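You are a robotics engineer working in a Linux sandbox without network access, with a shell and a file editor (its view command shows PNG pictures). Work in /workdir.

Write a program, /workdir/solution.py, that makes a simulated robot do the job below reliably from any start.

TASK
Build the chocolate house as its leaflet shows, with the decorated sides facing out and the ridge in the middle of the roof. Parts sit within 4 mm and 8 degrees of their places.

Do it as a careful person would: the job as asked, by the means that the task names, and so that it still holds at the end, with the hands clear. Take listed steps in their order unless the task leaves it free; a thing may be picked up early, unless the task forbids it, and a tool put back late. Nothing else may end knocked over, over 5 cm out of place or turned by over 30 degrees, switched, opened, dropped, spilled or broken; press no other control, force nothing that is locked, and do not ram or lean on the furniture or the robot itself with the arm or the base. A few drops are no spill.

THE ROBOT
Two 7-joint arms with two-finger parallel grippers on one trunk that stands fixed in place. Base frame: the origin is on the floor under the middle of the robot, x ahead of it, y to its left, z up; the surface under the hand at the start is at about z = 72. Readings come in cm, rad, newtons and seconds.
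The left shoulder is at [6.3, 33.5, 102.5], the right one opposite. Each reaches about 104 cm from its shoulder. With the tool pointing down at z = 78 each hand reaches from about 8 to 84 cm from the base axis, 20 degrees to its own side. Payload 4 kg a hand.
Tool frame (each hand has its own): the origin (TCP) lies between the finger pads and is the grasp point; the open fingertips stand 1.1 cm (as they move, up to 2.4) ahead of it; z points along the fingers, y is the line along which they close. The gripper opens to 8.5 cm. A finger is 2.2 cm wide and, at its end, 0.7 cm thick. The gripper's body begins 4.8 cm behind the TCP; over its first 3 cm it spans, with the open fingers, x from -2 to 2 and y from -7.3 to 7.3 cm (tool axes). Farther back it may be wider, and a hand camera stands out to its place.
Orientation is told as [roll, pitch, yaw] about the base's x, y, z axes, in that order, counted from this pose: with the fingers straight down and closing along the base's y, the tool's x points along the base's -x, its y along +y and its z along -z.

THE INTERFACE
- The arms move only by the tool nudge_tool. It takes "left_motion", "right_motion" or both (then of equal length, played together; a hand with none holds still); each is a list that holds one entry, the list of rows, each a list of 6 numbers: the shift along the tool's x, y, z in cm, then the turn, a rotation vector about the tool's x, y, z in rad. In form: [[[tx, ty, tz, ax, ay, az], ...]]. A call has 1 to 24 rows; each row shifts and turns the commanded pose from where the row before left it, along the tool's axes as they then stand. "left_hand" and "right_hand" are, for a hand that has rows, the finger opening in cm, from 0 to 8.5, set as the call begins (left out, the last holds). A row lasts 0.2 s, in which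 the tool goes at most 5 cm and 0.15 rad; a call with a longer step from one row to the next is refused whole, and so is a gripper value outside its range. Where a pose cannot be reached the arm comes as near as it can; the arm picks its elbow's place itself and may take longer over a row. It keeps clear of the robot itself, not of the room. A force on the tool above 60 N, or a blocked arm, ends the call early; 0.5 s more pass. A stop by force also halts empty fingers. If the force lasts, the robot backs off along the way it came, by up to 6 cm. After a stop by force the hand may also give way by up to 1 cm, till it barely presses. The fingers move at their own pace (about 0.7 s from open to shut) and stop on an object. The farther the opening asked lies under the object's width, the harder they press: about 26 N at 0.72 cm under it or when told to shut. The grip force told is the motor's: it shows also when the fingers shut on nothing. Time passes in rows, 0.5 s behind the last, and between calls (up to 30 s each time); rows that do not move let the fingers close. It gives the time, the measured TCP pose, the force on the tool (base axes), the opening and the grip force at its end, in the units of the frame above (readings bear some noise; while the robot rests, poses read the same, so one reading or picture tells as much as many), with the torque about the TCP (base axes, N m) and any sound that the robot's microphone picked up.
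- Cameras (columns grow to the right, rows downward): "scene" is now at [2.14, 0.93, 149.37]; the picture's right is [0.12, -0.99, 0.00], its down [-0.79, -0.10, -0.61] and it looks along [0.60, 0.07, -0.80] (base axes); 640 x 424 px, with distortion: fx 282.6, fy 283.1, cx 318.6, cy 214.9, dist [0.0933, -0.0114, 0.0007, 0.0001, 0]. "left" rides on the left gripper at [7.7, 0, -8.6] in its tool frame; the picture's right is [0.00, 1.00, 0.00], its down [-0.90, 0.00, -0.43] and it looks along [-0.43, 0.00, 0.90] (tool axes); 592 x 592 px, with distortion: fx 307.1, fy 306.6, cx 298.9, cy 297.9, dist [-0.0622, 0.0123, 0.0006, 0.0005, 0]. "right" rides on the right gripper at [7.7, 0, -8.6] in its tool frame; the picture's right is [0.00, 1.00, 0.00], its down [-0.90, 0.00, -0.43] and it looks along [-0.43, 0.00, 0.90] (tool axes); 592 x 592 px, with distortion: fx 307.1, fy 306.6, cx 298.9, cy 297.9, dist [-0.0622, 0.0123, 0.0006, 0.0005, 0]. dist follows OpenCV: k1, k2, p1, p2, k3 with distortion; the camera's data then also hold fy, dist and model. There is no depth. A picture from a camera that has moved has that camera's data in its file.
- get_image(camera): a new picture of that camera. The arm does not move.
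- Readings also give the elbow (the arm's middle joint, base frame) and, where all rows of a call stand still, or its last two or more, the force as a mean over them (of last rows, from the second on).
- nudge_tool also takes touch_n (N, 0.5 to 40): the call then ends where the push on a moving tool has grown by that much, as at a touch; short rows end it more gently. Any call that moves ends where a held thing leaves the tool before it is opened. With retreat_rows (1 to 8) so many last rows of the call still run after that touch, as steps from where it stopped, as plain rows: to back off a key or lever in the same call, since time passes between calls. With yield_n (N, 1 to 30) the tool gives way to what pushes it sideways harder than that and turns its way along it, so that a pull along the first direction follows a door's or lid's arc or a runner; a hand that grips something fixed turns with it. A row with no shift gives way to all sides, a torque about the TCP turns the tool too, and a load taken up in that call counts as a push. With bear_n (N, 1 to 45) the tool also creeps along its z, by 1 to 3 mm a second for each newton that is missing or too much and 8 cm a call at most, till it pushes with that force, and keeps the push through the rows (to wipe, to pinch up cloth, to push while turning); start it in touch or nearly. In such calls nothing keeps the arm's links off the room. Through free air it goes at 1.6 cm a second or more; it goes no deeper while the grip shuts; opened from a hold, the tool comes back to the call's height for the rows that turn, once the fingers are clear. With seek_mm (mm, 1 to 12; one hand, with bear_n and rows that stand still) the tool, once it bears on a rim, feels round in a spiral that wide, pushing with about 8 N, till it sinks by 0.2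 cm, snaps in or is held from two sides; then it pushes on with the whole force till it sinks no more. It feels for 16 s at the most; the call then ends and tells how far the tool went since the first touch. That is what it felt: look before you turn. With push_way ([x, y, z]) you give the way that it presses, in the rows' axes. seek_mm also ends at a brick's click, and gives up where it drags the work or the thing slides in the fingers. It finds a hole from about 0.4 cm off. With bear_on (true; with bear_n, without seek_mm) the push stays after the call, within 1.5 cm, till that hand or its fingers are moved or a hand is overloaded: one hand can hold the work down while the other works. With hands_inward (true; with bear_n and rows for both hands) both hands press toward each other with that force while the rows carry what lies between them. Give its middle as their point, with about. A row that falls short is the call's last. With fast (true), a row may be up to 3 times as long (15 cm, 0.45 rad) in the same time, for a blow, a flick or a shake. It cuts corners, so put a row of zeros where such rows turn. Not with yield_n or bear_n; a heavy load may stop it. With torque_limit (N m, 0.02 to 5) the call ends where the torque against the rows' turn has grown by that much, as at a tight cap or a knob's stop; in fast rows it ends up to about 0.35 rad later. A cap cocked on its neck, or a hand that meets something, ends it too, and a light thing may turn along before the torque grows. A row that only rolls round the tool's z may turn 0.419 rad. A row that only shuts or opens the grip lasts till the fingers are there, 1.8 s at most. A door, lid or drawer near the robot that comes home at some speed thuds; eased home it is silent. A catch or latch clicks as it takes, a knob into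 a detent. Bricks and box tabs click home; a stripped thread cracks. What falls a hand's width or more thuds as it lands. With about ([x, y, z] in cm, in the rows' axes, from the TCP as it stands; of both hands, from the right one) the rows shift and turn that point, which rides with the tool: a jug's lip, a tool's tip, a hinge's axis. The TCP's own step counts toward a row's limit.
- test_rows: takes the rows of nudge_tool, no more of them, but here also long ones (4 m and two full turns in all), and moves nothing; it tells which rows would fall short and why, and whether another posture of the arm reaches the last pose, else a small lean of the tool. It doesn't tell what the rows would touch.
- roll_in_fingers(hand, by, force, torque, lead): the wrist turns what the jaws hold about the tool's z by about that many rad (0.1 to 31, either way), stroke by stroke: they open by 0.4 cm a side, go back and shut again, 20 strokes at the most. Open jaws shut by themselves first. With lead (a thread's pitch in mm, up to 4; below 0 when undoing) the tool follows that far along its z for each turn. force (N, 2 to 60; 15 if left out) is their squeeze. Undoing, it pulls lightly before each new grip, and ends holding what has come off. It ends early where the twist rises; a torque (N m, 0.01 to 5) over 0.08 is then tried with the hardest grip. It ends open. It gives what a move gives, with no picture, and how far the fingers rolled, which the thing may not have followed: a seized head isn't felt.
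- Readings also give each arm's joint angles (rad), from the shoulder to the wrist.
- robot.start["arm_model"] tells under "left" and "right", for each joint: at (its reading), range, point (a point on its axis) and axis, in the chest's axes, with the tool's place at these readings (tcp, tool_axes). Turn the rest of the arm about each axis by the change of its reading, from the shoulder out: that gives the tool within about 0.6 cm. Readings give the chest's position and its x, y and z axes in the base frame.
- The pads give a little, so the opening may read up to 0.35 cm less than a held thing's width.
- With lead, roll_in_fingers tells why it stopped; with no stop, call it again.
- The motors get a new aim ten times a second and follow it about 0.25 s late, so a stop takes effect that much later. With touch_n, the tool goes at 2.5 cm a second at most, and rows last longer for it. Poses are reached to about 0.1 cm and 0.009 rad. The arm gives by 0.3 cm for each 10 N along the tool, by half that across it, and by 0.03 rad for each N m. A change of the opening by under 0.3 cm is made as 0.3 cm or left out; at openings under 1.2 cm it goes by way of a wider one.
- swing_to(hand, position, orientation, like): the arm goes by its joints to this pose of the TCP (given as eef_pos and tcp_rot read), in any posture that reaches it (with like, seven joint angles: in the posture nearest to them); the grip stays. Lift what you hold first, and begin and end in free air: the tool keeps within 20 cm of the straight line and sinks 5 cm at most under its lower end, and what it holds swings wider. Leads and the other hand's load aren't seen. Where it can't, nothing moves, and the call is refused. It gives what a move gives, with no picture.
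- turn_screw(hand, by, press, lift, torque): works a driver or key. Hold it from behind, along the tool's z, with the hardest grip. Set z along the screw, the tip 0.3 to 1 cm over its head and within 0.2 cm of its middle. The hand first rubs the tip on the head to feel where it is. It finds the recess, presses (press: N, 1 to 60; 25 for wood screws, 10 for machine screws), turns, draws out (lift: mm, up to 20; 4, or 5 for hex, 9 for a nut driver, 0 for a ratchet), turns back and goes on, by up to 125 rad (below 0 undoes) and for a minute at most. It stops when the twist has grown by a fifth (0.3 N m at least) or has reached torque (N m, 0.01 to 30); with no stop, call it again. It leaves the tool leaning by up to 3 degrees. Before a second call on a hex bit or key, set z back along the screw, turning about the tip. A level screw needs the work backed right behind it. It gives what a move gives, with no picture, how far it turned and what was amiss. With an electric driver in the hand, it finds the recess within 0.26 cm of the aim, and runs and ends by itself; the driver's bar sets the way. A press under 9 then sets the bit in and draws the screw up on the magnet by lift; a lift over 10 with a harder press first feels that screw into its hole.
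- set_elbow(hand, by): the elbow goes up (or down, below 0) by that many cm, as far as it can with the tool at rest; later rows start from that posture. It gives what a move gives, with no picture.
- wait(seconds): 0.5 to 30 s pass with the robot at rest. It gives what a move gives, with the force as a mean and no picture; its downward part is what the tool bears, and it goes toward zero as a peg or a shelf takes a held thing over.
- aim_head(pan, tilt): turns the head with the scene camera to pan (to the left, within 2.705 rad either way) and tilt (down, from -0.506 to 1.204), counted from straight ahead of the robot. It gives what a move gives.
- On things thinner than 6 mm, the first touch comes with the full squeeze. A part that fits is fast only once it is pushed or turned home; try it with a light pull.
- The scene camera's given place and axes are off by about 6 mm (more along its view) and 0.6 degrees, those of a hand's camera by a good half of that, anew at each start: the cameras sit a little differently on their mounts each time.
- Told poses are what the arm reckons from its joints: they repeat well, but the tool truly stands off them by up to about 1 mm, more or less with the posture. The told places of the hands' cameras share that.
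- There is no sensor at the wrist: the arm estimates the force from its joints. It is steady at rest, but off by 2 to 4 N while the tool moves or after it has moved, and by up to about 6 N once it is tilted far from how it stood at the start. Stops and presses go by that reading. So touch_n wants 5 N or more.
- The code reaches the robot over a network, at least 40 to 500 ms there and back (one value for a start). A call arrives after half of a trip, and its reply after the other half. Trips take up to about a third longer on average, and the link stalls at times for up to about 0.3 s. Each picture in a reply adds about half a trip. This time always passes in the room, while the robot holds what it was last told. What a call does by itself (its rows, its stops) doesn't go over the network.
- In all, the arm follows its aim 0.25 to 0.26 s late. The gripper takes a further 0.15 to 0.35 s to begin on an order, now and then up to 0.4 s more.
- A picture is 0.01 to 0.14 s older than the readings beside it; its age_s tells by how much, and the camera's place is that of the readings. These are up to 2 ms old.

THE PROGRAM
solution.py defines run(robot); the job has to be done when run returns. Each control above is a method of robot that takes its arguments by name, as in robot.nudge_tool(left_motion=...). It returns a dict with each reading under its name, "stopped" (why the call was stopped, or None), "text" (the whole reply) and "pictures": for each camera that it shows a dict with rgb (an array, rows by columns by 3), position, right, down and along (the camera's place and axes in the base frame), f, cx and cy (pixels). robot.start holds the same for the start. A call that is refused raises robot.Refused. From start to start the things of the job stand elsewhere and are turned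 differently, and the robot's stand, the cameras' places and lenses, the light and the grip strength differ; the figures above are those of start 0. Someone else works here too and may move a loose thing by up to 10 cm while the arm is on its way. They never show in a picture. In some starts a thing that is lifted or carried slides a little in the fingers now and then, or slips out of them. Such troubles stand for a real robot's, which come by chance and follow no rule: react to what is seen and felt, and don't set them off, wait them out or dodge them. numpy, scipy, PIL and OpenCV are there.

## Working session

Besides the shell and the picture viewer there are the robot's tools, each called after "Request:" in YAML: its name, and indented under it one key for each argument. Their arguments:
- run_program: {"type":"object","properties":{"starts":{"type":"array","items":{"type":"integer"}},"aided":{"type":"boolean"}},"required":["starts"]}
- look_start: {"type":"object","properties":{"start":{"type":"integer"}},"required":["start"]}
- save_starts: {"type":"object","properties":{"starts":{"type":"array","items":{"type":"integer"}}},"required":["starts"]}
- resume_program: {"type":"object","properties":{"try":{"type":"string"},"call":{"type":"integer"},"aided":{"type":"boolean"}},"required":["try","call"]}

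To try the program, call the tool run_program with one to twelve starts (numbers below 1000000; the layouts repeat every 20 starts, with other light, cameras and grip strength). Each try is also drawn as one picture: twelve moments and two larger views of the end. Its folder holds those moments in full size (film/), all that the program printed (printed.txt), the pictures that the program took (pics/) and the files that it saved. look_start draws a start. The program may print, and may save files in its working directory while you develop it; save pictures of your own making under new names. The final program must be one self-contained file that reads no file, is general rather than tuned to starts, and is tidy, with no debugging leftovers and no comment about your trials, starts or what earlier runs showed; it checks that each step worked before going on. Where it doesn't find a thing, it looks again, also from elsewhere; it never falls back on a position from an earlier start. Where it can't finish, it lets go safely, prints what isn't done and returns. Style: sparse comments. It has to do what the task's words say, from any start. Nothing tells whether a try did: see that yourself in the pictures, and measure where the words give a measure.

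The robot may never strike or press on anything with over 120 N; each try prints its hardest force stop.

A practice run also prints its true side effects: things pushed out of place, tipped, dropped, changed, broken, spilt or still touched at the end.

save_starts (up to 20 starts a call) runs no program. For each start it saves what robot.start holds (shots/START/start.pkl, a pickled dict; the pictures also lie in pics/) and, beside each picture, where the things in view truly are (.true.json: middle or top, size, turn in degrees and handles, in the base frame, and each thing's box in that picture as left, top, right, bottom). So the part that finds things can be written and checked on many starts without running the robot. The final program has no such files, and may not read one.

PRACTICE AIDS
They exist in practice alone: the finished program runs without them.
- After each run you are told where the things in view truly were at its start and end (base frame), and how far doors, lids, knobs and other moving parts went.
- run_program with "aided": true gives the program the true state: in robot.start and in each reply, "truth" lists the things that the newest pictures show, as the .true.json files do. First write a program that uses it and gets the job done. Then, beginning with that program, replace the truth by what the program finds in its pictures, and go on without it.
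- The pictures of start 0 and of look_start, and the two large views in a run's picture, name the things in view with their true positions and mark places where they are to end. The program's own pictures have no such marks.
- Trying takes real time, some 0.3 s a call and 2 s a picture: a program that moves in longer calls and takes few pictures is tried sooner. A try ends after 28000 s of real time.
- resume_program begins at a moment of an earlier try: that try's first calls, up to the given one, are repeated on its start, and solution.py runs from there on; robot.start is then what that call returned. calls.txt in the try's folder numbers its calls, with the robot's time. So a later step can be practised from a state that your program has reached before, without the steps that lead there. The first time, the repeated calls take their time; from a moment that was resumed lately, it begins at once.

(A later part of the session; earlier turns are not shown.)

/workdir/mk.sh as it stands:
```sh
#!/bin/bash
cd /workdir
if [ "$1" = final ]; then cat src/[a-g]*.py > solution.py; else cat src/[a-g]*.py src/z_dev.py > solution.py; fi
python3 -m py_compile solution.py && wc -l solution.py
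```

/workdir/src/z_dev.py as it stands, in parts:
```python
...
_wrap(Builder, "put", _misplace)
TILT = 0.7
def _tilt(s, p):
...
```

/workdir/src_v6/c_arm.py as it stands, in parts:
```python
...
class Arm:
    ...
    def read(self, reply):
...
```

View /workdir/runs/022_start315/film.png

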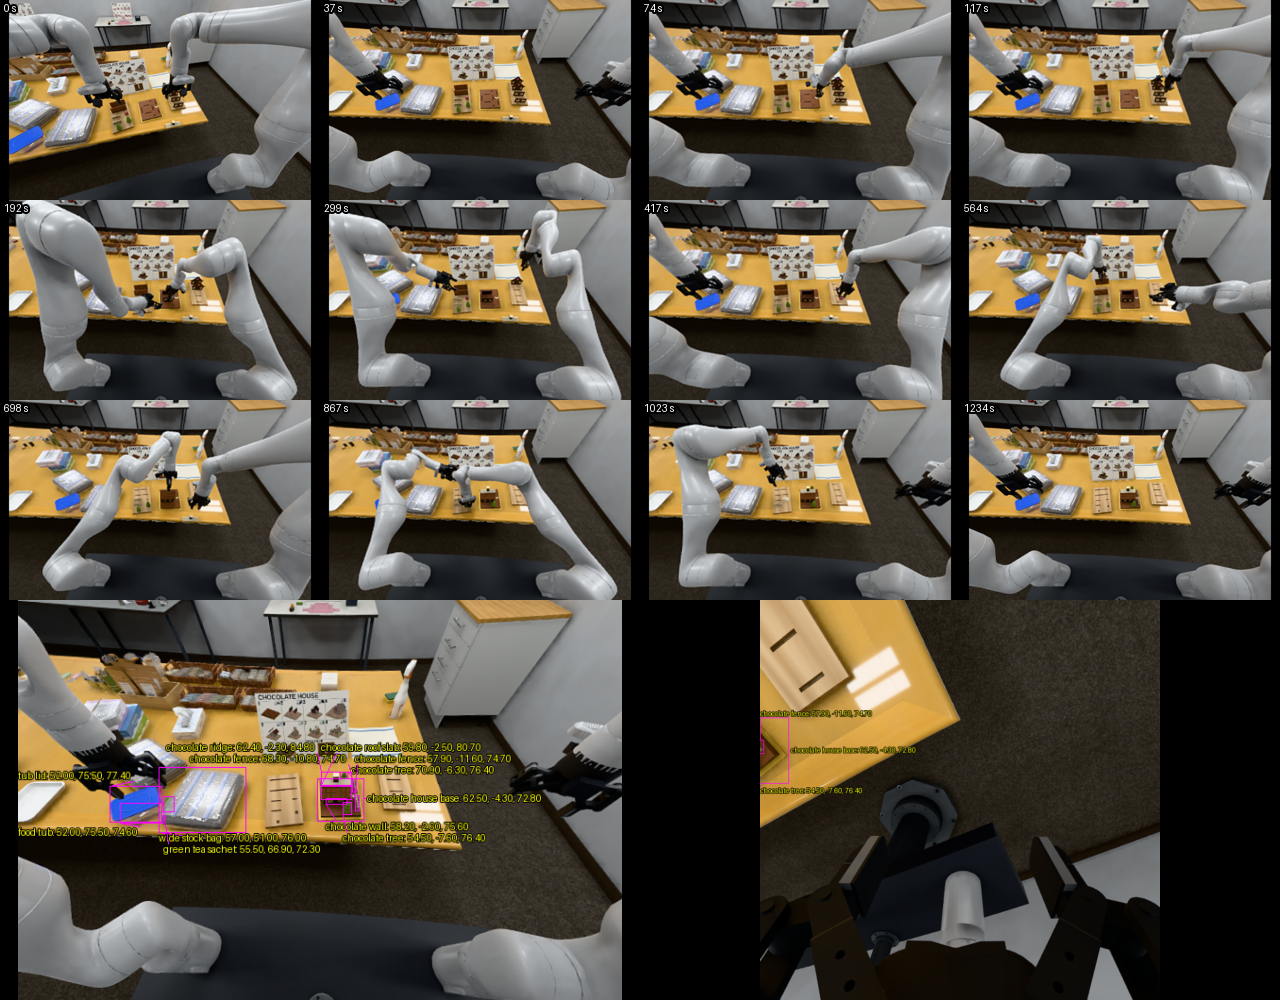

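```bash
cd /workdir && sed -i 's/^TILT = 0.7/TILT = 0/' src/z_dev.py && ./mk.sh final && cp solution.py final_v7.py && rm -rf src_v7 && cp -r src src_v7 && grep -nE "open\(|pickle|truth|DEV|print\(" solution.py; python3 -m pyflakes solution.py 2>/dev/null | head
```

```text
1854 solution.py
1852:        print(f"Not finished: {cause}. Not in place: {', '.join(missing) or 'none that is known'}.")
```

Request:
run_program:
  starts: [400,421,442,463,492,514,535,556,577,598]

```text
start 400: the program ran to its end; ended at 831 s after 369 calls; force stops 0; side effects: none; picture: runs/023_start400/film.png
truly, at the start (base frame, cm): chocolate house base middle [65.6, 6.2, 72.8], turned -98.0 degrees; chocolate gable middle [73.9, -19.5, 78.0], turned -97.0 degrees; chocolate gable middle [66.9, -18.6, 78.0], turned -97.0 degrees; chocolate wall middle [59.9, -17.8, 75.6], turned -97.0 degrees; chocolate wall middle [53.0, -17.0, 75.6], turned -97.0 degrees; chocolate door middle [61.0, 29.1, 75.3], turned -67.0 degrees; chocolate tree middle [54.6, 26.0, 76.4], turned -67.0 degrees; chocolate tree middle [48.2, 31.6, 76.4], turned -67.0 degrees; chocolate fence middle [57.9, 36.5, 74.7], turned -67.0 degrees; chocolate fence middle [53.1, 34.4, 74.7], turned -67.0 degrees; chocolate roof slab middle [70.8, 38.5, 76.2], turned -67.0 degrees; chocolate roof slab middle [64.8, 36.0, 76.2], turned -67.0 degrees; chocolate ridge middle [47.8, 6.3, 74.2], turned 14.0 degrees; roof holder middle [60.4, 34.1, 72.8], turned -67.0 degrees; wall holder middle [63.4, -18.2, 72.8], turned -97.0 degrees; chocolate house leaflet middle [90.8, 30.4, 85.3], turned -93.0 degrees
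truly, at the end (base frame, cm): chocolate house base middle [65.7, 6.3, 72.8], turned -97.0 degrees; chocolate gable middle [63.0, 6.6, 78.0], turned -97.0 degrees; chocolate gable middle [72.3, 5.4, 78.0], turned 83.0 degrees; chocolate wall middle [67.1, 1.8, 75.6], turned -7.0 degrees; chocolate door middle [61.8, 6.7, 75.3], turned -97.0 degrees; chocolate tree middle [62.1, -1.6, 76.4], turned -97.0 degrees; chocolate tree middle [64.1, 14.8, 76.4], turned -7.0 degrees; chocolate fence middle [59.5, 12.3, 74.7], turned -97.0 degrees; chocolate fence middle [58.2, 2.0, 74.7], turned 83.0 degrees; chocolate roof slab middle [68.0, 8.6, 80.7], turned 173.0 degrees; chocolate roof slab middle [67.4, 3.4, 80.7], turned -7.0 degrees; chocolate ridge middle [67.7, 6.0, 84.8], turned -97.0 degrees; wide stock bag middle [57.0, 66.0, 76.0], turned 86.0 degrees; roof holder middle [60.4, 34.1, 72.8], turned -67.0 degrees

start 421: the program ran to its end; ended at 744 s after 372 calls; force stops 0; side effects: none; picture: runs/023_start421/film.png
truly, at the start (base frame, cm): chocolate house base middle [49.7, 3.3, 72.8], turned -96.0 degrees; chocolate gable middle [59.3, -20.2, 78.0], turned -90.0 degrees; chocolate gable middle [52.3, -20.2, 78.0], turned -90.0 degrees; chocolate wall middle [45.3, -20.1, 75.6], turned -90.0 degrees; chocolate wall middle [38.3, -20.1, 75.6], turned -90.0 degrees; chocolate door middle [42.1, 24.8, 75.3], turned -104.0 degrees; chocolate tree middle [35.1, 26.2, 76.4], turned -104.0 degrees; chocolate tree middle [33.5, 34.6, 76.4], turned -104.0 degrees; chocolate fence middle [44.1, 32.5, 74.7], turned -104.0 degrees; chocolate fence middle [39.1, 33.8, 74.7], turned -104.0 degrees; chocolate roof slab middle [55.6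, 26.3, 76.2], turned -104.0 degrees; chocolate roof slab middle [49.3, 27.9, 76.2], turned -104.0 degrees; chocolate ridge middle [32.5, 4.2, 74.2], turned 4.0 degrees; roof holder middle [44.7, 29.1, 72.8], turned -104.0 degrees; chocolate house leaflet middle [77.9, 23.7, 85.3], turned -99.0 degrees; wall holder middle [48.8, -20.2, 72.8], turned -90.0 degrees
truly, at the end (base frame, cm): chocolate house base middle [49.7, 3.3, 72.8], turned -96.0 degrees; chocolate gable middle [56.4, 2.6, 78.0], turned 84.0 degrees; chocolate gable middle [47.0, 3.5, 78.0], turned -95.0 degrees; chocolate wall middle [51.3, -1.1, 75.6], turned -6.0 degrees; chocolate door middle [45.9, 3.6, 75.3], turned -96.0 degrees; chocolate tree middle [46.3, -4.7, 76.4], turned 174.0 degrees; chocolate tree middle [47.9, 11.7, 76.4], turned -5.0 degrees; chocolate fence middle [42.3, -1.3, 74.7], turned 84.0 degrees; chocolate fence middle [43.3, 9.1, 74.7], turned 84.0 degrees; chocolate roof slab middle [52.0, 5.6, 80.7], turned 174.0 degrees; chocolate roof slab middle [51.5, 0.5, 80.7], turned -6.0 degrees; chocolate ridge middle [51.7, 3.0, 84.8], turned 84.0 degrees; wide stock bag middle [42.0, 61.0, 76.0], turned 86.0 degrees; roof holder middle [44.6, 29.1, 72.8], turned -105.0 degrees; green tea sachet middle [40.5, 76.9, 72.3], turned 111.0 degrees; wall holder middle [48.8, -20.2, 72.8], turned -90.0 degrees

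start 442: the program ran to its end; ended at 834 s after 378 calls; force stops 0; side effects: none; picture: runs/023_start442/film.png
truly, at the start (base frame, cm): chocolate house base middle [49.0, 3.7, 72.8], turned 108.0 degrees; chocolate gable middle [58.7, -22.2, 78.0], turned -92.0 degrees; chocolate gable middle [51.7, -22.0, 78.0], turned -92.0 degrees; chocolate wall middle [44.7, -21.8, 75.6], turned -92.0 degrees; chocolate wall middle [37.7, -21.6, 75.6], turned -92.0 degrees; chocolate door middle [43.6, 24.1, 75.3], turned -92.0 degrees; chocolate tree middle [36.5, 24.0, 76.4], turned -92.0 degrees; chocolate tree middle [33.0, 31.8, 76.4], turned -92.0 degrees; chocolate fence middle [43.9, 32.1, 74.7], turned -92.0 degrees; chocolate fence middle [38.7, 32.3, 74.7], turned -92.0 degrees; chocolate roof slab middle [56.4, 28.6, 76.2], turned -92.0 degrees; chocolate roof slab middle [49.9, 28.8, 76.2], turned -92.0 degrees; chocolate ridge middle [30.8, -14.6, 74.2], turned 176.0 degrees; wall holder middle [48.2, -21.9, 72.8], turned -92.0 degrees; roof holder middle [45.2, 28.9, 72.8], turned -92.0 degrees; chocolate house leaflet middle [74.3, 30.3, 85.3], turned -92.0 degrees
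truly, at the end (base frame, cm): chocolate house base middle [49.0, 3.6, 72.8], turned 108.0 degrees; chocolate gable middle [51.6, 4.5, 78.0], turned 108.0 degrees; chocolate gable middle [42.7, 1.6, 78.0], turned -72.0 degrees; chocolate wall middle [48.4, -0.9, 75.6], turned 18.0 degrees; chocolate tree middle [54.1, -3.3, 76.4], turned -162.0 degrees; chocolate tree middle [48.9, 12.3, 76.4], turned 18.0 degrees; chocolate fence middle [53.9, 10.7, 74.7], turned 108.0 degrees; chocolate fence middle [57.2, 0.9, 74.7], turned -72.0 degrees; chocolate roof slab middle [46.2, 5.4, 80.7], turned -162.0 degrees; chocolate roof slab middle [48.0, 0.6, 80.7], turned 18.0 degrees; chocolate ridge middle [47.2, 3.0, 84.8], turned 108.0 degrees; wide stock bag middle [42.0, 61.0, 76.0], turned 86.0 degrees; roof holder middle [45.2, 28.9, 72.8], turned -92.0 degrees; wall holder middle [48.2, -21.9, 72.8], turned -92.0 degrees; green tea sachet middle [40.5, 76.9, 72.3], turned 111.0 degrees

start 463: the program ran to its end; ended at 983 s after 396 calls; force stops 0; side effects: none; picture: runs/023_start463/film.png
truly, at the start (base frame, cm): chocolate house base middle [48.9, -4.9, 72.8], turned -90.0 degrees; chocolate gable middle [62.0, -36.4, 78.0], turned -102.0 degrees; chocolate gable middle [55.1, -35.0, 78.0], turned -102.0 degrees; chocolate wall middle [48.3, -33.5, 75.6], turned -102.0 degrees; chocolate wall middle [41.4, -32.1, 75.6], turned -102.0 degrees; chocolate door middle [41.8, 12.9, 75.3], turned -99.0 degrees; chocolate tree middle [34.7, 13.6, 76.4], turned -99.0 degrees; chocolate tree middle [32.2, 21.7, 76.4], turned -99.0 degrees; chocolate fence middle [43.0, 20.8, 74.7], turned -99.0 degrees; chocolate fence middle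 [37.8, 21.6, 74.7], turned -99.0 degrees; chocolate roof slab middle [55.0, 15.8, 76.2], turned -99.0 degrees; chocolate roof slab middle [48.6, 16.7, 76.2], turned -99.0 degrees; chocolate ridge middle [32.8, -7.6, 74.2], turned -151.0 degrees; wall holder middle [51.7, -34.3, 72.8], turned -102.0 degrees; chocolate house leaflet middle [72.3, 19.1, 85.3], turned -87.0 degrees; roof holder middle [43.9, 17.4, 72.8], turned -99.0 degrees
truly, at the end (base frame, cm): chocolate house base middle [48.9, -4.9, 72.8], turned -90.0 degrees; chocolate gable middle [46.2, -4.9, 78.0], turned -90.0 degrees; chocolate gable middle [55.6, -4.9, 78.0], turned 90.0 degrees; chocolate wall middle [50.9, -9.1, 75.6], turned 0.0 degrees; chocolate wall middle [50.9, -0.7, 75.6], turned -180.0 degrees; chocolate door middle [45.0, -5.0, 75.3], turned -89.0 degrees; chocolate tree middle [46.3, -13.1, 76.4], turned -179.0 degrees; chocolate tree middle [46.2, 3.3, 76.4], turned 0.0 degrees; chocolate fence middle [42.0, -10.2, 74.7], turned 91.0 degrees; chocolate fence middle [41.9, 0.2, 74.7], turned 90.0 degrees; chocolate roof slab middle [50.9, -2.3, 80.7], turned -180.0 degrees; chocolate roof slab middle [50.8, -7.5, 80.7], turned 0.0 degrees; chocolate ridge middle [50.9, -4.9, 84.8], turned 90.0 degrees; wide stock bag middle [42.0, 51.0, 76.0], turned 86.0 degrees; green tea sachet middle [40.6, 66.9, 72.3], turned 111.0 degrees; wall holder middle [51.7, -34.3, 72.8], turned -102.0 degrees

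start 492: the program ran to its end; ended at 882 s after 394 calls; force stops 0; side effects: none; picture: runs/023_start492/film.png
truly, at the start (base frame, cm): chocolate house base middle [60.2, 3.8, 72.8], turned -103.0 degrees; chocolate gable middle [65.1, -18.4, 78.0], turned -77.0 degrees; chocolate gable middle [58.2, -20.0, 78.0], turned -77.0 degrees; chocolate wall middle [51.4, -21.6, 75.6], turned -77.0 degrees; chocolate wall middle [44.6, -23.2, 75.6], turned -77.0 degrees; chocolate door middle [53.1, 23.6, 75.3], turned -83.0 degrees; chocolate tree middle [46.1, 22.3, 76.4], turned -83.0 degrees; chocolate tree middle [41.4, 29.4, 76.4], turned -83.0 degrees; chocolate fence middle [52.1, 31.5, 74.7], turned -83.0 degrees; chocolate fence middle [46.9, 30.8, 74.7], turned -83.0 degrees; chocolate roof slab middle [65.0, 30.0, 76.2], turned -83.0 degrees; chocolate roof slab middle [58.6, 29.1, 76.2], turned -83.0 degrees; chocolate ridge middle [43.7, 4.3, 74.2], turned 7.0 degrees; roof holder middle [53.9, 28.5, 72.8], turned -83.0 degrees; wall holder middle [54.8, -20.8, 72.8], turned -77.0 degrees; wide stock bag middle [52.0, 61.0, 76.0], turned 86.0 degrees
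truly, at the end (base frame, cm): chocolate house base middle [60.2, 3.8, 72.8], turned -103.0 degrees; chocolate gable middle [66.7, 2.3, 78.0], turned 77.0 degrees; chocolate gable middle [57.6, 4.4, 78.0], turned -103.0 degrees; chocolate wall middle [61.2, -0.8, 75.6], turned -13.0 degrees; chocolate door middle [56.5, 4.6, 75.3], turned -102.0 degrees; chocolate tree middle [55.8, -3.7, 76.4], turned -103.0 degrees; chocolate tree middle [59.4, 12.4, 76.4], turned -13.0 degrees; chocolate fence middle [52.3, 0.2, 74.7], turned -103.0 degrees; chocolate fence middle [54.6, 10.3, 74.7], turned -103.0 degrees; chocolate roof slab middle [61.6, 0.8, 80.7], turned -13.0 degrees; chocolate roof slab middle [62.8, 5.8, 80.7], turned 167.0 degrees; chocolate ridge middle [62.2, 3.3, 84.8], turned 77.0 degrees; wide stock bag middle [52.0, 61.0, 76.0], turned 86.0 degrees; roof holder middle [53.8, 28.5, 72.8], turned -83.0 degrees

start 514: the program ran to its end; ended at 1384 s after 524 calls; force stops 0; side effects: none; picture: runs/023_start514/film.png
truly, at the start (base frame, cm): chocolate house base middle [58.4, -5.9, 72.8], turned 115.0 degrees; chocolate gable middle [72.8, -29.8, 78.0], turned -73.0 degrees; chocolate gable middle [66.1, -31.9, 78.0], turned -73.0 degrees; chocolate wall middle [59.4, -34.0, 75.6], turned -73.0 degrees; chocolate wall middle [52.8, -36.1, 75.6], turned -73.0 degrees; chocolate door middle [57.5, 14.3, 75.3], turned -86.0 degrees; chocolate tree middle [50.4, 13.5, 76.4], turned -86.0 degrees; chocolate tree middle [46.2, 20.9, 76.4], turned -86.0 degrees; chocolate fence middle [56.9, 22.3, 74.7], turned -86.0 degrees; chocolate fence middle [51.8, 22.0, 74.7], turned -86.0 degrees; chocolate roof slab middle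 [69.8, 20.0, 76.2], turned -86.0 degrees; chocolate roof slab middle [63.3, 19.5, 76.2], turned -86.0 degrees; chocolate ridge middle [40.5, -2.2, 74.2], turned 4.0 degrees; roof holder middle [58.6, 19.2, 72.8], turned -86.0 degrees; wall holder middle [62.8, -32.9, 72.8], turned -73.0 degrees; chocolate house leaflet middle [87.2, 14.8, 85.3], turned -92.0 degrees
truly, at the end (base frame, cm): chocolate house base middle [58.3, -5.9, 72.8], turned 115.0 degrees; chocolate gable middle [60.8, -4.7, 78.0], turned 115.0 degrees; chocolate gable middle [52.3, -8.8, 78.0], turned -65.0 degrees; chocolate wall middle [58.3, -10.5, 75.6], turned 25.0 degrees; chocolate wall middle [54.8, -2.9, 75.6], turned -154.0 degrees; chocolate door middle [61.8, -4.2, 75.3], turned 115.0 degrees; chocolate tree middle [64.2, -12.2, 76.4], turned -65.0 degrees; chocolate tree middle [57.1, 2.6, 76.4], turned 25.0 degrees; chocolate fence middle [66.8, -7.6, 74.7], turned -65.0 degrees; chocolate fence middle [62.3, 1.7, 74.7], turned 116.0 degrees; chocolate roof slab middle [57.7, -9.0, 80.7], turned 26.0 degrees; chocolate roof slab middle [55.5, -4.4, 80.7], turned -154.0 degrees; chocolate ridge middle [56.7, -6.7, 84.8], turned -64.0 degrees; wide stock bag middle [52.0, 51.0, 76.0], turned 86.0 degrees; green tea sachet middle [50.6, 66.9, 72.3], turned 111.0 degrees; tub lid middle [47.1, 75.5, 77.4], turned 127.0 degrees

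start 535: the program ran to its end; ended at 869 s after 378 calls; force stops 0; side effects: none; picture: runs/023_start535/film.png
truly, at the start (base frame, cm): chocolate house base middle [62.5, -4.3, 72.8], turned 5.0 degrees; chocolate gable middle [80.3, -29.0, 78.0], turned -89.0 degrees; chocolate gable middle [73.3, -29.1, 78.0], turned -89.0 degrees; chocolate wall middle [66.3, -29.2, 75.6], turned -89.0 degrees; chocolate wall middle [59.3, -29.4, 75.6], turned -89.0 degrees; chocolate door middle [59.9, 14.9, 75.3], turned -80.0 degrees; chocolate tree middle [53.0, 13.3, 76.4], turned -80.0 degrees; chocolate tree middle [48.0, 20.2, 76.4], turned -80.0 degrees; chocolate fence middle [58.5, 22.8, 74.7], turned -80.0 degrees; chocolate fence middle [53.3, 21.9, 74.7], turned -80.0 degrees; chocolate roof slab middle [71.5, 21.9, 76.2], turned -80.0 degrees; chocolate roof slab middle [65.1, 20.7, 76.2], turned -80.0 degrees; chocolate ridge middle [44.0, -20.3, 74.2], turned -178.0 degrees; roof holder middle [60.4, 19.9, 72.8], turned -80.0 degrees; wall holder middle [69.8, -29.2, 72.8], turned -89.0 degrees; wide stock bag middle [57.0, 51.0, 76.0], turned 86.0 degrees
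truly, at the end (base frame, cm): chocolate house base middle [62.5, -4.3, 72.8], turned 5.0 degrees; chocolate gable middle [61.9, 2.3, 78.0], turned -175.0 degrees; chocolate gable middle [62.7, -7.0, 78.0], turned 5.0 degrees; chocolate wall middle [66.6, -2.0, 75.6], turned 95.0 degrees; chocolate wall middle [58.2, -2.7, 75.6], turned -85.0 degrees; chocolate tree middle [70.9, -6.2, 76.4], turned 95.0 degrees; chocolate tree middle [54.6, -7.5, 76.4], turned 95.0 degrees; chocolate fence middle [57.9, -11.6, 74.7], turned -175.0 degrees; chocolate fence middle [68.3, -10.8, 74.7], turned 4.0 degrees; chocolate roof slab middle [64.9, -2.2, 80.7], turned 95.0 degrees; chocolate roof slab middle [59.7, -2.5, 80.7], turned -85.0 degrees; chocolate ridge middle [62.3, -2.3, 84.8], turned 5.0 degrees; wide stock bag middle [57.0, 51.0, 76.0], turned 86.0 degrees; tub lid middle [52.1, 75.5, 77.4], turned 127.0 degrees; green tea sachet middle [55.6, 66.9, 72.3], turned 111.0 degrees; food tub middle [52.1, 75.5, 74.6], turned 127.0 degrees

start 556: the program ran to its end; ended at 779 s after 365 calls; force stops 0; side effects: none; picture: runs/023_start556/film.png
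truly, at the start (base frame, cm): chocolate house base middle [54.0, -13.7, 72.8], turned 89.0 degrees; chocolate gable middle [65.0, -37.4, 78.0], turned -88.0 degrees; chocolate gable middle [58.0, -37.6, 78.0], turned -88.0 degrees; chocolate wall middle [51.0, -37.9, 75.6], turned -88.0 degrees; chocolate wall middle [44.0, -38.1, 75.6], turned -88.0 degrees; chocolate door middle [46.7, 8.6, 75.3], turned -95.0 degrees; chocolate tree middle [39.6, 8.9, 76.4], turned -95.0 degrees; chocolate tree middle [36.6, 16.9, 76.4], turned -95.0 degrees; chocolate fence middle [47.4, 16.6, 74.7], turned -95.0 degrees; chocolate fence middle [42.2, 17.1, 74.7], turned -95.0 degrees; chocolate roof slab middle [59.7, 12.3, 76.2], turned -95.0 degrees; chocolate roof slab middle [53.3, 12.9, 76.2], turned -95.0 degrees; chocolate ridge middle [38.4, -4.9, 74.2], turned 5.0 degrees; roof holder middle [48.5, 13.3, 72.8], turned -95.0 degrees; wall holder middle [54.5, -37.7, 72.8], turned -88.0 degrees; chocolate house leaflet middle [81.6, 11.9, 85.3], turned -96.0 degrees
truly, at the end (base frame, cm): chocolate house base middle [54.0, -13.7, 72.8], turned 89.0 degrees; chocolate gable middle [47.3, -13.7, 78.0], turned -91.0 degrees; chocolate gable middle [56.7, -13.8, 78.0], turned 90.0 degrees; chocolate wall middle [51.9, -17.9, 75.6], turned -1.0 degrees; chocolate wall middle [52.0, -9.5, 75.6], turned 179.0 degrees; chocolate door middle [57.8, -13.7, 75.3], turned 89.0 degrees; chocolate tree middle [56.5, -22.0, 76.4], turned -91.0 degrees; chocolate tree middle [56.6, -5.5, 76.4], turned 0.0 degrees; chocolate fence middle [60.8, -19.0, 74.7], turned 90.0 degrees; chocolate fence middle [60.9, -8.6, 74.7], turned 89.0 degrees; chocolate roof slab middle [52.0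, -11.2, 80.7], turned 179.0 degrees; chocolate roof slab middle [52.0, -16.3, 80.7], turned -1.0 degrees; chocolate ridge middle [52.0, -13.7, 84.8], turned -91.0 degrees; wide stock bag middle [47.0, 46.0, 76.0], turned 86.0 degrees; tub lid middle [42.0, 70.5, 77.4], turned 127.0 degrees; green tea sachet middle [45.5, 61.9, 72.3], turned 111.0 degrees

start 577: the program ran to its end; ended at 807 s after 367 calls; force stops 0; side effects: none; picture: runs/023_start577/film.png
truly, at the start (base frame, cm): chocolate house base middle [50.7, -2.8, 72.8], turned -99.0 degrees; chocolate gable middle [63.1, -29.3, 78.0], turned -98.0 degrees; chocolate gable middle [56.1, -28.3, 78.0], turned -98.0 degrees; chocolate wall middle [49.2, -27.3, 75.6], turned -98.0 degrees; chocolate wall middle [42.3, -26.3, 75.6], turned -98.0 degrees; chocolate door middle [42.5, 20.5, 75.3], turned -109.0 degrees; chocolate tree middle [35.7, 22.4, 76.4], turned -109.0 degrees; chocolate tree middle [34.7, 30.9, 76.4], turned -109.0 degrees; chocolate fence middle [45.1, 28.1, 74.7], turned -109.0 degrees; chocolate fence middle [40.2, 29.8, 74.7], turned -109.0 degrees; chocolate roof slab middle [56.0, 20.9, 76.2], turned -109.0 degrees; chocolate roof slab middle [49.9, 23.0, 76.2], turned -109.0 degrees; chocolate ridge middle [34.1, 0.4, 74.2], turned 3.0 degrees; wall holder middle [52.7, -27.8, 72.8], turned -98.0 degrees; roof holder middle [45.4, 24.6, 72.8], turned -109.0 degrees; chocolate house leaflet middle [76.4, 21.9, 85.3], turned -81.0 degrees
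truly, at the end (base frame, cm): chocolate house base middle [50.7, -2.8, 72.8], turned -99.0 degrees; chocolate gable middle [57.3, -3.8, 78.0], turned 81.0 degrees; chocolate gable middle [48.0, -2.3, 78.0], turned -99.0 degrees; chocolate wall middle [52.0, -7.2, 75.6], turned -9.0 degrees; chocolate door middle [46.9, -2.1, 75.3], turned -99.0 degrees; chocolate tree middle [46.8, -10.4, 76.4], turned 171.0 degrees; chocolate tree middle [49.5, 5.8, 76.4], turned -10.0 degrees; chocolate fence middle [44.7, 3.5, 74.7], turned -99.0 degrees; chocolate fence middle [43.0, -6.8, 74.7], turned 81.0 degrees; chocolate roof slab middle [53.1, -0.5, 80.7], turned 171.0 degrees; chocolate roof slab middle [52.1, -5.6, 80.7], turned -9.0 degrees; chocolate ridge middle [52.6, -3.1, 84.8], turned 81.0 degrees; wide stock bag middle [42.0, 56.0, 76.0], turned 86.0 degrees; roof holder middle [45.4, 24.6, 72.8], turned -109.0 degrees; green tea sachet middle [40.6, 71.9, 72.3], turned 111.0 degrees; wall holder middle [52.7, -27.8, 72.8], turned -98.0 degrees

start 598: the program ran to its end; ended at 902 s after 420 calls; force stops 0; side effects: none; picture: runs/023_start598/film.png
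truly, at the start (base frame, cm): chocolate house base middle [48.8, 0.1, 72.8], turned -77.0 degrees; chocolate gable middle [59.6, -29.3, 78.0], turned -95.0 degrees; chocolate gable middle [52.6, -28.7, 78.0], turned -95.0 degrees; chocolate wall middle [45.6, -28.1, 75.6], turned -95.0 degrees; chocolate wall middle [38.7, -27.5, 75.6], turned -95.0 degrees; chocolate door middle [43.0, 20.1, 75.3], turned -95.0 degrees; chocolate tree middle [35.8, 20.4, 76.4], turned -95.0 degrees; chocolate tree middle [32.9, 28.4, 76.4], turned -95.0 degrees; chocolate fence middle [43.7, 28.1, 74.7], turned -95.0 degrees; chocolate fence middle [38.5, 28.5, 74.7], turned -95.0 degrees; chocolate roof slab middle [56.0, 23.7, 76.2], turned -95.0 degrees; chocolate roof slab middle [49.5, 24.3, 76.2], turned -95.0 degrees; chocolate ridge middle [32.0, -4.8, 74.2], turned -1.0 degrees; wall holder middle [49.1, -28.4, 72.8], turned -95.0 degrees; roof holder middle [44.8, 24.7, 72.8], turned -95.0 degrees; wide stock bag middle [42.0, 56.0, 76.0], turned 86.0 degrees
truly, at the end (base frame, cm): chocolate house base middle [48.8, 0.1, 72.8], turned -77.0 degrees; chocolate gable middle [55.3, 1.6, 78.0], turned 103.0 degrees; chocolate gable middle [46.2, -0.5, 78.0], turned -77.0 degrees; chocolate wall middle [51.7, -3.5, 75.6], turned 13.0 degrees; chocolate door middle [45.0, -0.7, 75.3], turned -77.0 degrees; chocolate tree middle [48.1, -8.4, 76.4], turned -167.0 degrees; chocolate tree middle [44.4, 7.6, 76.4], turned 13.0 degrees; chocolate fence middle [43.2, -6.5, 74.7], turned 103.0 degrees; chocolate fence middle [40.9, 3.7, 74.7], turned 103.0 degrees; chocolate roof slab middle [50.1, 3.1, 80.7], turned -167.0 degrees; chocolate roof slab middle [51.4, -1.9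, 80.7], turned 13.0 degrees; chocolate ridge middle [50.7, 0.6, 84.8], turned -77.0 degrees; wide stock bag middle [42.0, 56.0, 76.0], turned 86.0 degrees; wall holder middle [49.2, -28.4, 72.8], turned -95.0 degrees; roof holder middle [44.8, 24.7, 72.8], turned -95.0 degrees; green tea sachet middle [40.5, 71.9, 72.3], turned 111.0 degrees
```

```bash
cd /workdir && python3 - <<'E'
import re
s=open('m1.py').read()
D='''D={400:"b 65.7 6.3 72.8 -97;g 63.0 6.6 78 -97;g 72.3 5.4 78 83;w 67.1 1.8 75.6 -7;d 61.8 6.7 75.3 -97;t 62.1 -1.6 76.4 -97;t 64.1 14.8 76.4 -7;f 59.5 12.3 74.7 -97;f 58.2 2.0 74.7 83;s 68.0 8.6 80.7 173;s 67.4 3.4 80.7 -7;r 67.7 6.0 84.8 -97",
421:"b 49.7 3.3 72.8 -96;g 56.4 2.6 78 84;g 47.0 3.5 78 -95;w 51.3 -1.1 75.6 -6;d 45.9 3.6 75.3 -96;t 46.3 -4.7 76.4 174;t 47.9 11.7 76.4 -5;f 42.3 -1.3 74.7 84;f 43.3 9.1 74.7 84;s 52.0 5.6 80.7 174;s 51.5 0.5 80.7 -6;r 51.7 3.0 84.8 84",
442:"b 49.0 3.6 72.8 108;g 51.6 4.5 78 108;g 42.7 1.6 78 -72;w 48.4 -0.9 75.6 18;t 54.1 -3.3 76.4 -162;t 48.9 12.3 76.4 18;f 53.9 10.7 74.7 108;f 57.2 0.9 74.7 -72;s 46.2 5.4 80.7 -162;s 48.0 0.6 80.7 18;r 47.2 3.0 84.8 108",
463:"b 48.9 -4.9 72.8 -90;g 46.2 -4.9 78 -90;g 55.6 -4.9 78 90;w 50.9 -9.1 75.6 0;w 50.9 -0.7 75.6 -180;d 45.0 -5.0 75.3 -89;t 46.3 -13.1 76.4 -179;t 46.2 3.3 76.4 0;f 42.0 -10.2 74.7 91;f 41.9 0.2 74.7 90;s 50.9 -2.3 80.7 -180;s 50.8 -7.5 80.7 0;r 50.9 -4.9 84.8 90",
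492:"b 60.2 3.8 72.8 -103;g 66.7 2.3 78 77;g 57.6 4.4 78 -103;w 61.2 -0.8 75.6 -13;d 56.5 4.6 75.3 -102;t 55.8 -3.7 76.4 -103;t 59.4 12.4 76.4 -13;f 52.3 0.2 74.7 -103;f 54.6 10.3 74.7 -103;s 61.6 0.8 80.7 -13;s 62.8 5.8 80.7 167;r 62.2 3.3 84.8 77",
514:"b 58.3 -5.9 72.8 115;g 60.8 -4.7 78 115;g 52.3 -8.8 78 -65;w 58.3 -10.5 75.6 25;w 54.8 -2.9 75.6 -154;d 61.8 -4.2 75.3 115;t 64.2 -12.2 76.4 -65;t 57.1 2.6 76.4 25;f 66.8 -7.6 74.7 -65;f 62.3 1.7 74.7 116;s 57.7 -9.0 80.7 26;s 55.5 -4.4 80.7 -154;r 56.7 -6.7 84.8 -64",
535:"b 62.5 -4.3 72.8 5;g 61.9 2.3 78 -175;g 62.7 -7.0 78 5;w 66.6 -2.0 75.6 95;w 58.2 -2.7 75.6 -85;t 70.9 -6.2 76.4 95;t 54.6 -7.5 76.4 95;f 57.9 -11.6 74.7 -175;f 68.3 -10.8 74.7 4;s 64.9 -2.2 80.7 95;s 59.7 -2.5 80.7 -85;r 62.3 -2.3 84.8 5",
556:"b 54.0 -13.7 72.8 89;g 47.3 -13.7 78 -91;g 56.7 -13.8 78 90;w 51.9 -17.9 75.6 -1;w 52.0 -9.5 75.6 179;d 57.8 -13.7 75.3 89;t 56.5 -22.0 76.4 -91;t 56.6 -5.5 76.4 0;f 60.8 -19.0 74.7 90;f 60.9 -8.6 74.7 89;s 52.0 -11.2 80.7 179;s 52.0 -16.3 80.7 -1;r 52.0 -13.7 84.8 -91",
577:"b 50.7 -2.8 72.8 -99;g 57.3 -3.8 78 81;g 48.0 -2.3 78 -99;w 52.0 -7.2 75.6 -9;d 46.9 -2.1 75.3 -99;t 46.8 -10.4 76.4 171;t 49.5 5.8 76.4 -10;f 44.7 3.5 74.7 -99;f 43.0 -6.8 74.7 81;s 53.1 -0.5 80.7 171;s 52.1 -5.6 80.7 -9;r 52.6 -3.1 84.8 81",
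598:"b 48.8 0.1 72.8 -77;g 55.3 1.6 78 103;g 46.2 -0.5 78 -77;w 51.7 -3.5 75.6 13;d 45.0 -0.7 75.3 -77;t 48.1 -8.4 76.4 -167;t 44.4 7.6 76.4 13;f 43.2 -6.5 74.7 103;f 40.9 3.7 74.7 103;s 50.1 3.1 80.7 -167;s 51.4 -1.9 80.7 13;r 50.7 0.6 84.8 -77"}
'''
s=re.sub(r'D=\{.*?\}\n',lambda m:D,s,count=1,flags=re.S)
open('m1.py','w').write(s)
E
OMP_NUM_THREADS=1 python3 m1.py; cat g26.py; for d in runs/023_start*; do echo "== $d printed: $(cat $d/printed.txt | wc -c)"; grep -nE "wait|aim_head" $d/calls.txt | cut -c1-50 | tail -n +7 | tr '\n' ';' | cut -c1-900; echo; done; head -5 runs/023_start400/calls.txt
```

```text
400 11 parts; worst 0.13 cm (roof slab), 0 deg
421 11 parts; worst 0.15 cm (fence), 1 deg
442 10 parts; worst 0.14 cm (tree), 0 deg
463 12 parts; worst 0.14 cm (fence), 1 deg
492 11 parts; worst 0.13 cm (fence), 1 deg
514 12 parts; worst 0.22 cm (ridge), 1 deg
535 11 parts; worst 0.12 cm (tree), 1 deg
556 12 parts; worst 0.16 cm (tree), 1 deg
577 11 parts; worst 0.18 cm (roof slab), 1 deg
598 11 parts; worst 0.11 cm (tree), 0 deg
# last two hand pictures of each run, cropped round the base
import sys,glob,os,json,cv2,numpy as np
ims=[]
for d in sorted(glob.glob('runs/'+sys.argv[1]+'*'))[int(sys.argv[2]):int(sys.argv[3])]:
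    fs=sorted(glob.glob(d+'/pics/*.png'),key=lambda p:int(os.path.basename(p).split('_')[0]))
    for f in fs[-2:]:
        im=cv2.imread(f);h,w=im.shape[:2]
        c=im[60:400,126:466] if h==w else im[:340,150:490]
        c=((c/255.)**.6*255).astype(np.uint8).copy();cv2.putText(c,d[-3:]+' '+os.path.basename(f),(3,14),0,.45,(255,0,0),1);ims.append(c)
ims+=[ims[0]*0]*(-len(ims)%4)
cv2.imwrite('v/a.png',np.vstack([np.hstack(ims[i:i+4]) for i in range(0,len(ims),4)]))
== runs/023_start400 printed: 0

== runs/023_start421 printed: 0

== runs/023_start442 printed: 0

== runs/023_start463 printed: 0

== runs/023_start492 printed: 0

== runs/023_start514 printed: 0
230:230 481.4 s aim_head;302:302 681.6 s wait;354:354 809.8 s wait;359:359 821.5 s aim_head;379:379 889.7 s wait;384:384 902.6 s aim_head;386:386 904.7 s aim_head;401:401 970.7 s aim_head;454:454 1105.0 s aim_head;469:469 1212.2 s aim_head;

== runs/023_start535 printed: 0

== runs/023_start556 printed: 0

== runs/023_start577 printed: 0

== runs/023_start598 printed: 0
76:76 153.0 s wait;81:81 165.3 s aim_head;98:98 240.7 s aim_head;

1 0.9 s nudge_tool
2 6.5 s nudge_tool
3 10.7 s nudge_tool
4 11.7 s nudge_tool
5 17.3 s nudge_tool
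```

```bash
cd /workdir && python3 g26.py 023 0 6 && cp v/a.png v/a1.png && python3 g26.py 023 6 10 && cp v/a.png v/a2.png && cat g28.py && grep -n "wait" src/c_arm.py && sed -n 60,137p src/c_arm.py
```

```text
# pictures of a run between two calls
import sys,glob,os,cv2,numpy as np
ims=[]
for a in sys.argv[2:]:
    r,lo,hi=a.split(':');d='runs/'+r
    fs=[f for f in sorted(glob.glob(d+'/pics/*.png'),key=lambda p:int(os.path.basename(p).split('_')[0])) if not os.path.basename(f).startswith('000')]
    calls=[int(l.split()[0]) for l in open(d+'/calls.txt') if 'get_image' in l]
    for c,f in zip(calls,fs):
        if int(lo)<=c<=int(hi):
            im=cv2.imread(f);h,w=im.shape[:2];n=int(sys.argv[1])
            im=cv2.resize(im[60:480,86:506] if h==w else im[90:350,190:450],(n,n),interpolation=cv2.INTER_AREA)
            im=((im/255.)**.6*255).astype(np.uint8);cv2.putText(im,'%s c%d'%(r[-2:],c),(3,14),0,.5,(255,0,0),1);ims.append(im)
ims+=[ims[0]*0]*(-len(ims)%7)
cv2.imwrite('v/a.png',np.vstack([np.hstack(ims[i:i+7]) for i in range(0,len(ims),7)]))
95:            reply = self.robot.wait(seconds=1)
        free = np.array([0] * 6 + [10.0 if like is None else 0])
        for k in range(40 if like is None else 20):
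            T, M = self.forward(q)
            error = np.c_[(poses - T)[:, :3, 3] / 30,
                          Rot.from_matrix(poses[:, :3, :3] @ T[:, :3, :3].transpose(0, 2, 1)).as_rotvec()]
            moving = M @ self.screws @ undone(M)
            Jt = np.concatenate([(moving @ T[:, None, :, 3:])[..., :3, 0] / 30, moving[..., [2, 0, 1], [1, 2, 0]]], 2)
            J = Jt.transpose(0, 2, 1)
            ease = (np.array([0.1, 0.05, 0.5, 0.05, 0.1, 0.1, 0.02]) * (self.EASY - q)
                    + np.maximum(0, low + 0.5 - q) - np.maximum(0, q - high + 0.5)) * (like is None and 3 < k < 32)
            step = ease + (Jt @ np.linalg.solve(J @ Jt + 2e-3 * np.eye(6), error[..., None] - J @ ease[..., None]))[..., 0]
            if like is not None and abs(error).max() < 1e-4:
                break
            q = np.clip(q + step * np.minimum(1, 0.5 / (abs(step).max(1, keepdims=True) + 1e-9)), low - free, high + free)
            q[:, 6] = (q[:, 6] + np.pi) % (2 * np.pi) - np.pi
        margin = np.minimum(q - low - (0, 0, 0, 0.2, 0, 0, 0), high - q)
        return q, np.where(norm(error, axis=1) < 0.004, margin.min(1), -1.0)

    def bodies(self, poses, q, opening=None, load=None):
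        """The arm's shapes with their poses; load is a carried shape with its pose in the tool's frame."""
        poses, M = np.reshape(poses, (-1, 4, 4)), self.forward(np.reshape(q, (-1, 7)))[1]
        bodies = [(self.hand.shape if opening is None else gripper(opening), poses)]
        if load:
            bodies.append((load[0], poses @ load[1]))
        return bodies + [(self.links[0].shape, M[:, 2]), (self.links[1].shape, M[:, 4])]

    @property
    def load(self):
        return self.held and (self.held.shape, inv(self.pose) @ self.held.pose)

    def call(self, control, **arguments):
        """Returns whether the motion ran to its end. Fingers that begin to close on a held part may come to rest first."""
        reply = getattr(self.robot, control)(**arguments)
        stopped = reply["stopped"]
        if self.held and reply[f"{self.side}_width"] < self.width - 0.2:
            reply = self.robot.wait(seconds=1)
        for arm in (self, self.other):
            arm.read(reply)
        for arm in (self, self.other):
            if arm.held and arm.width < 0.25:
                part = arm.let_go()
                part.lost = True
                raise Trouble(f"the {part.name} slipped out of the fingers")
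        return not stopped

    def move(self, poses, step=4.0, opening=None, **options):
        """Leads the tool through the poses in rows of at most step cm; returns whether it got there."""
        rows, at = [], self.pose
        for T in np.reshape(poses, (-1, 4, 4)):
            v = untwist(inv(at) @ T)
            count = int(max(norm(v[:3]) / step, norm(v[3:]) / min(0.14, 0.06 * step))) + 1
            rows += [np.r_[Rot.from_rotvec(-v[3:] * k / count).apply(v[:3]), v[3:]] / count for k in range(count)]
            at = T
        if opening is not None:
            options[f"{self.side}_hand"] = opening
        return all(self.call("nudge_tool", **{f"{self.side}_motion": [np.array(rows[k:k + 24]).tolist()]}, **options)
                   for k in range(0, len(rows), 24))

    def swing(self, T, q):
        try:
            return self.call("swing_to", hand=self.side, position=T[:3, 3].tolist(), like=q.tolist(),
                             orientation=Rot.from_matrix(T[:3, :3] @ DOWN).as_euler("xyz").tolist())
        except self.robot.Refused:
            return False

    def set_fingers(self, opening):
        self.call("nudge_tool", **{f"{self.side}_motion": [[[0.0] * 6] * 4], f"{self.side}_hand": opening})

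    def let_go(self):
        part, self.held = self.held, None
        part.set_down(part.pose)
        return part

    def both(self):
        return [(t.shape, t.pose) for arm in (self, self.other) for t in (arm.hand, *arm.links)]

    def picture(self):
        return Picture(self.robot.get_image(camera=self.side)["pictures"][self.side], self.mount, self.both())
```

View /workdir/v/a1.png

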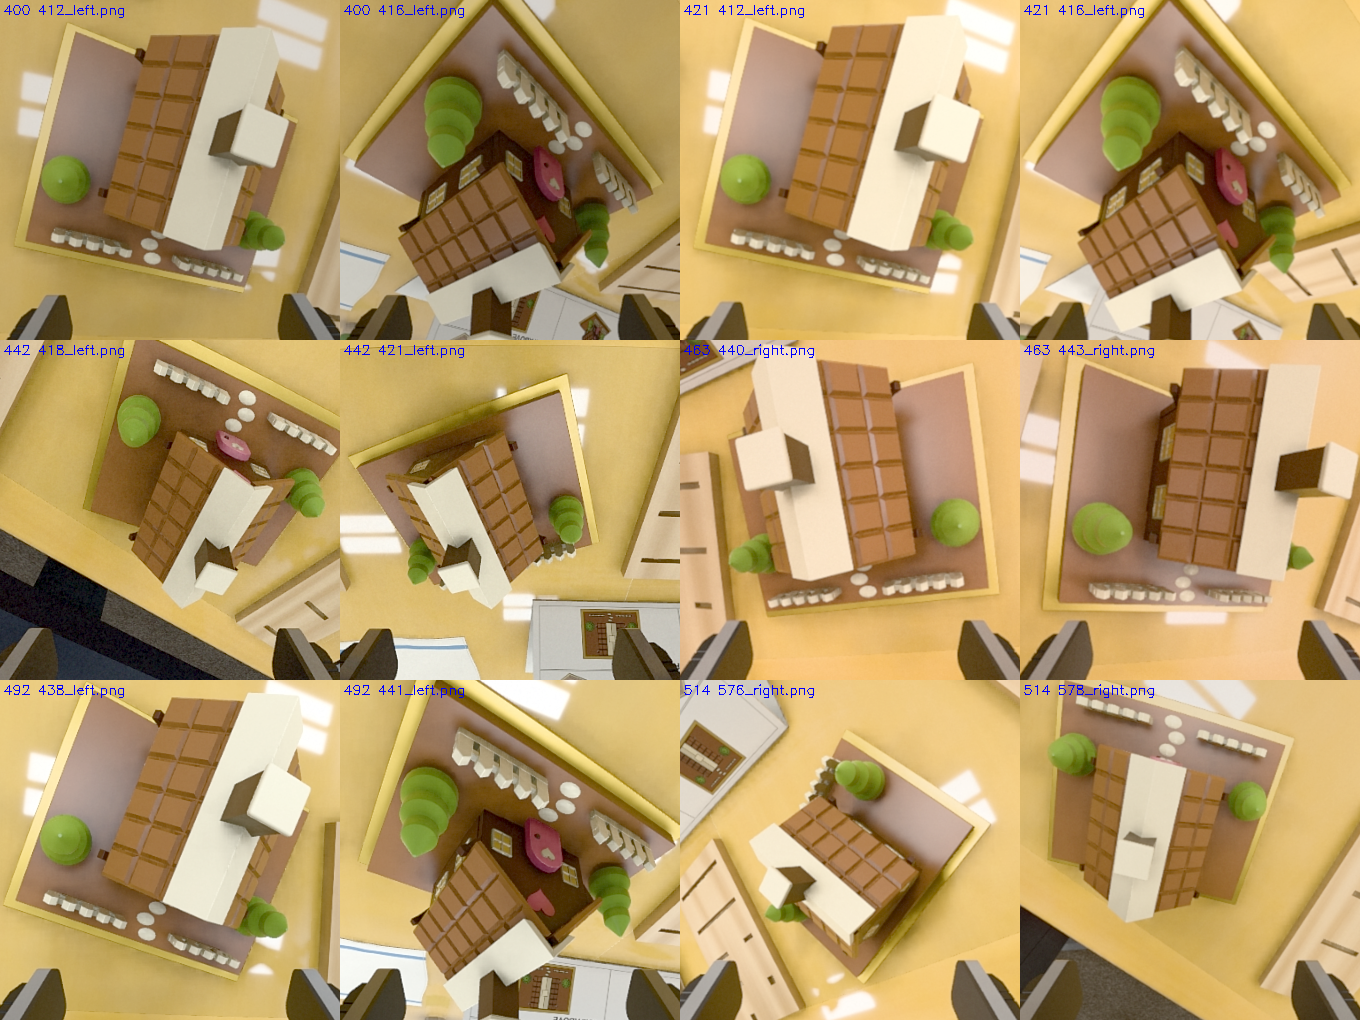

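View /workdir/v/a2.png

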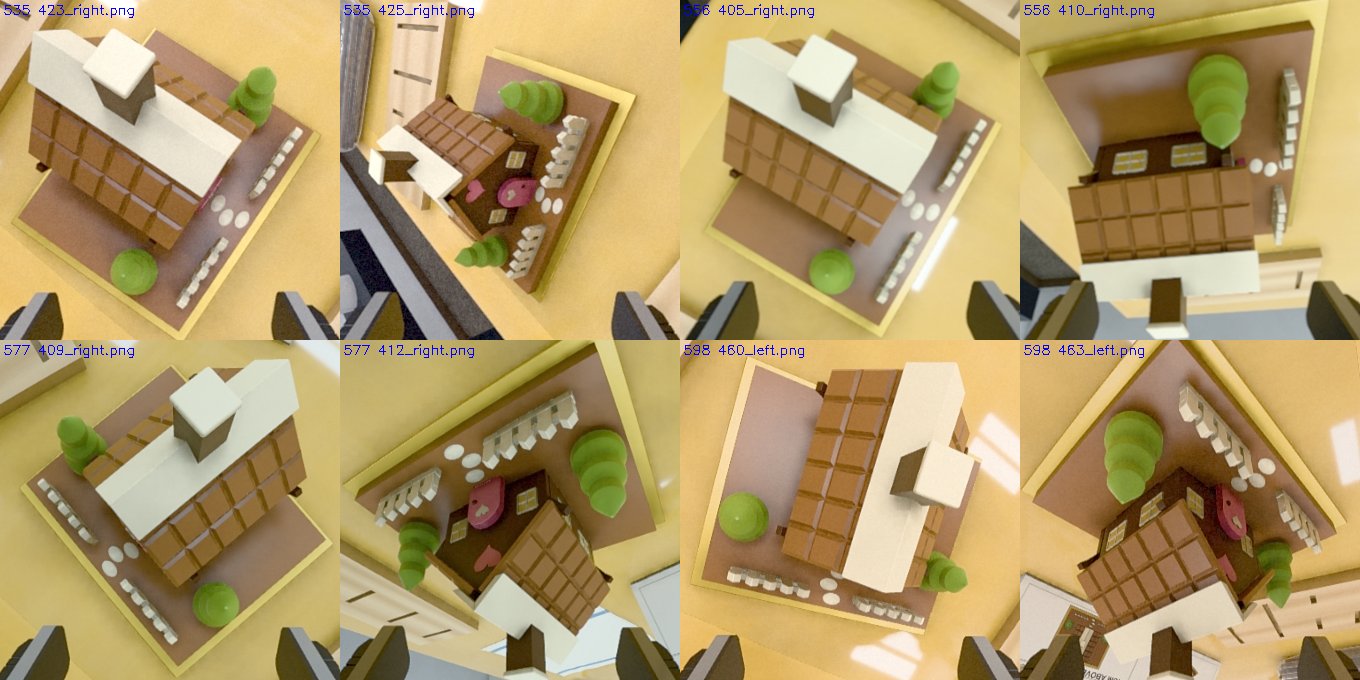

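```bash
cd /workdir && python3 g28.py 230 023_start514:215:485 && cp v/a.png v/a1.png && python3 g28.py 230 023_start598:66:125 && cp v/a.png v/a2.png && python3 -c "
import cv2
for f in ('a1','a2'): print(cv2.imread('v/%s.png'%f).shape)"
```

```text
(3220, 1610, 3)
(690, 1610, 3)
```

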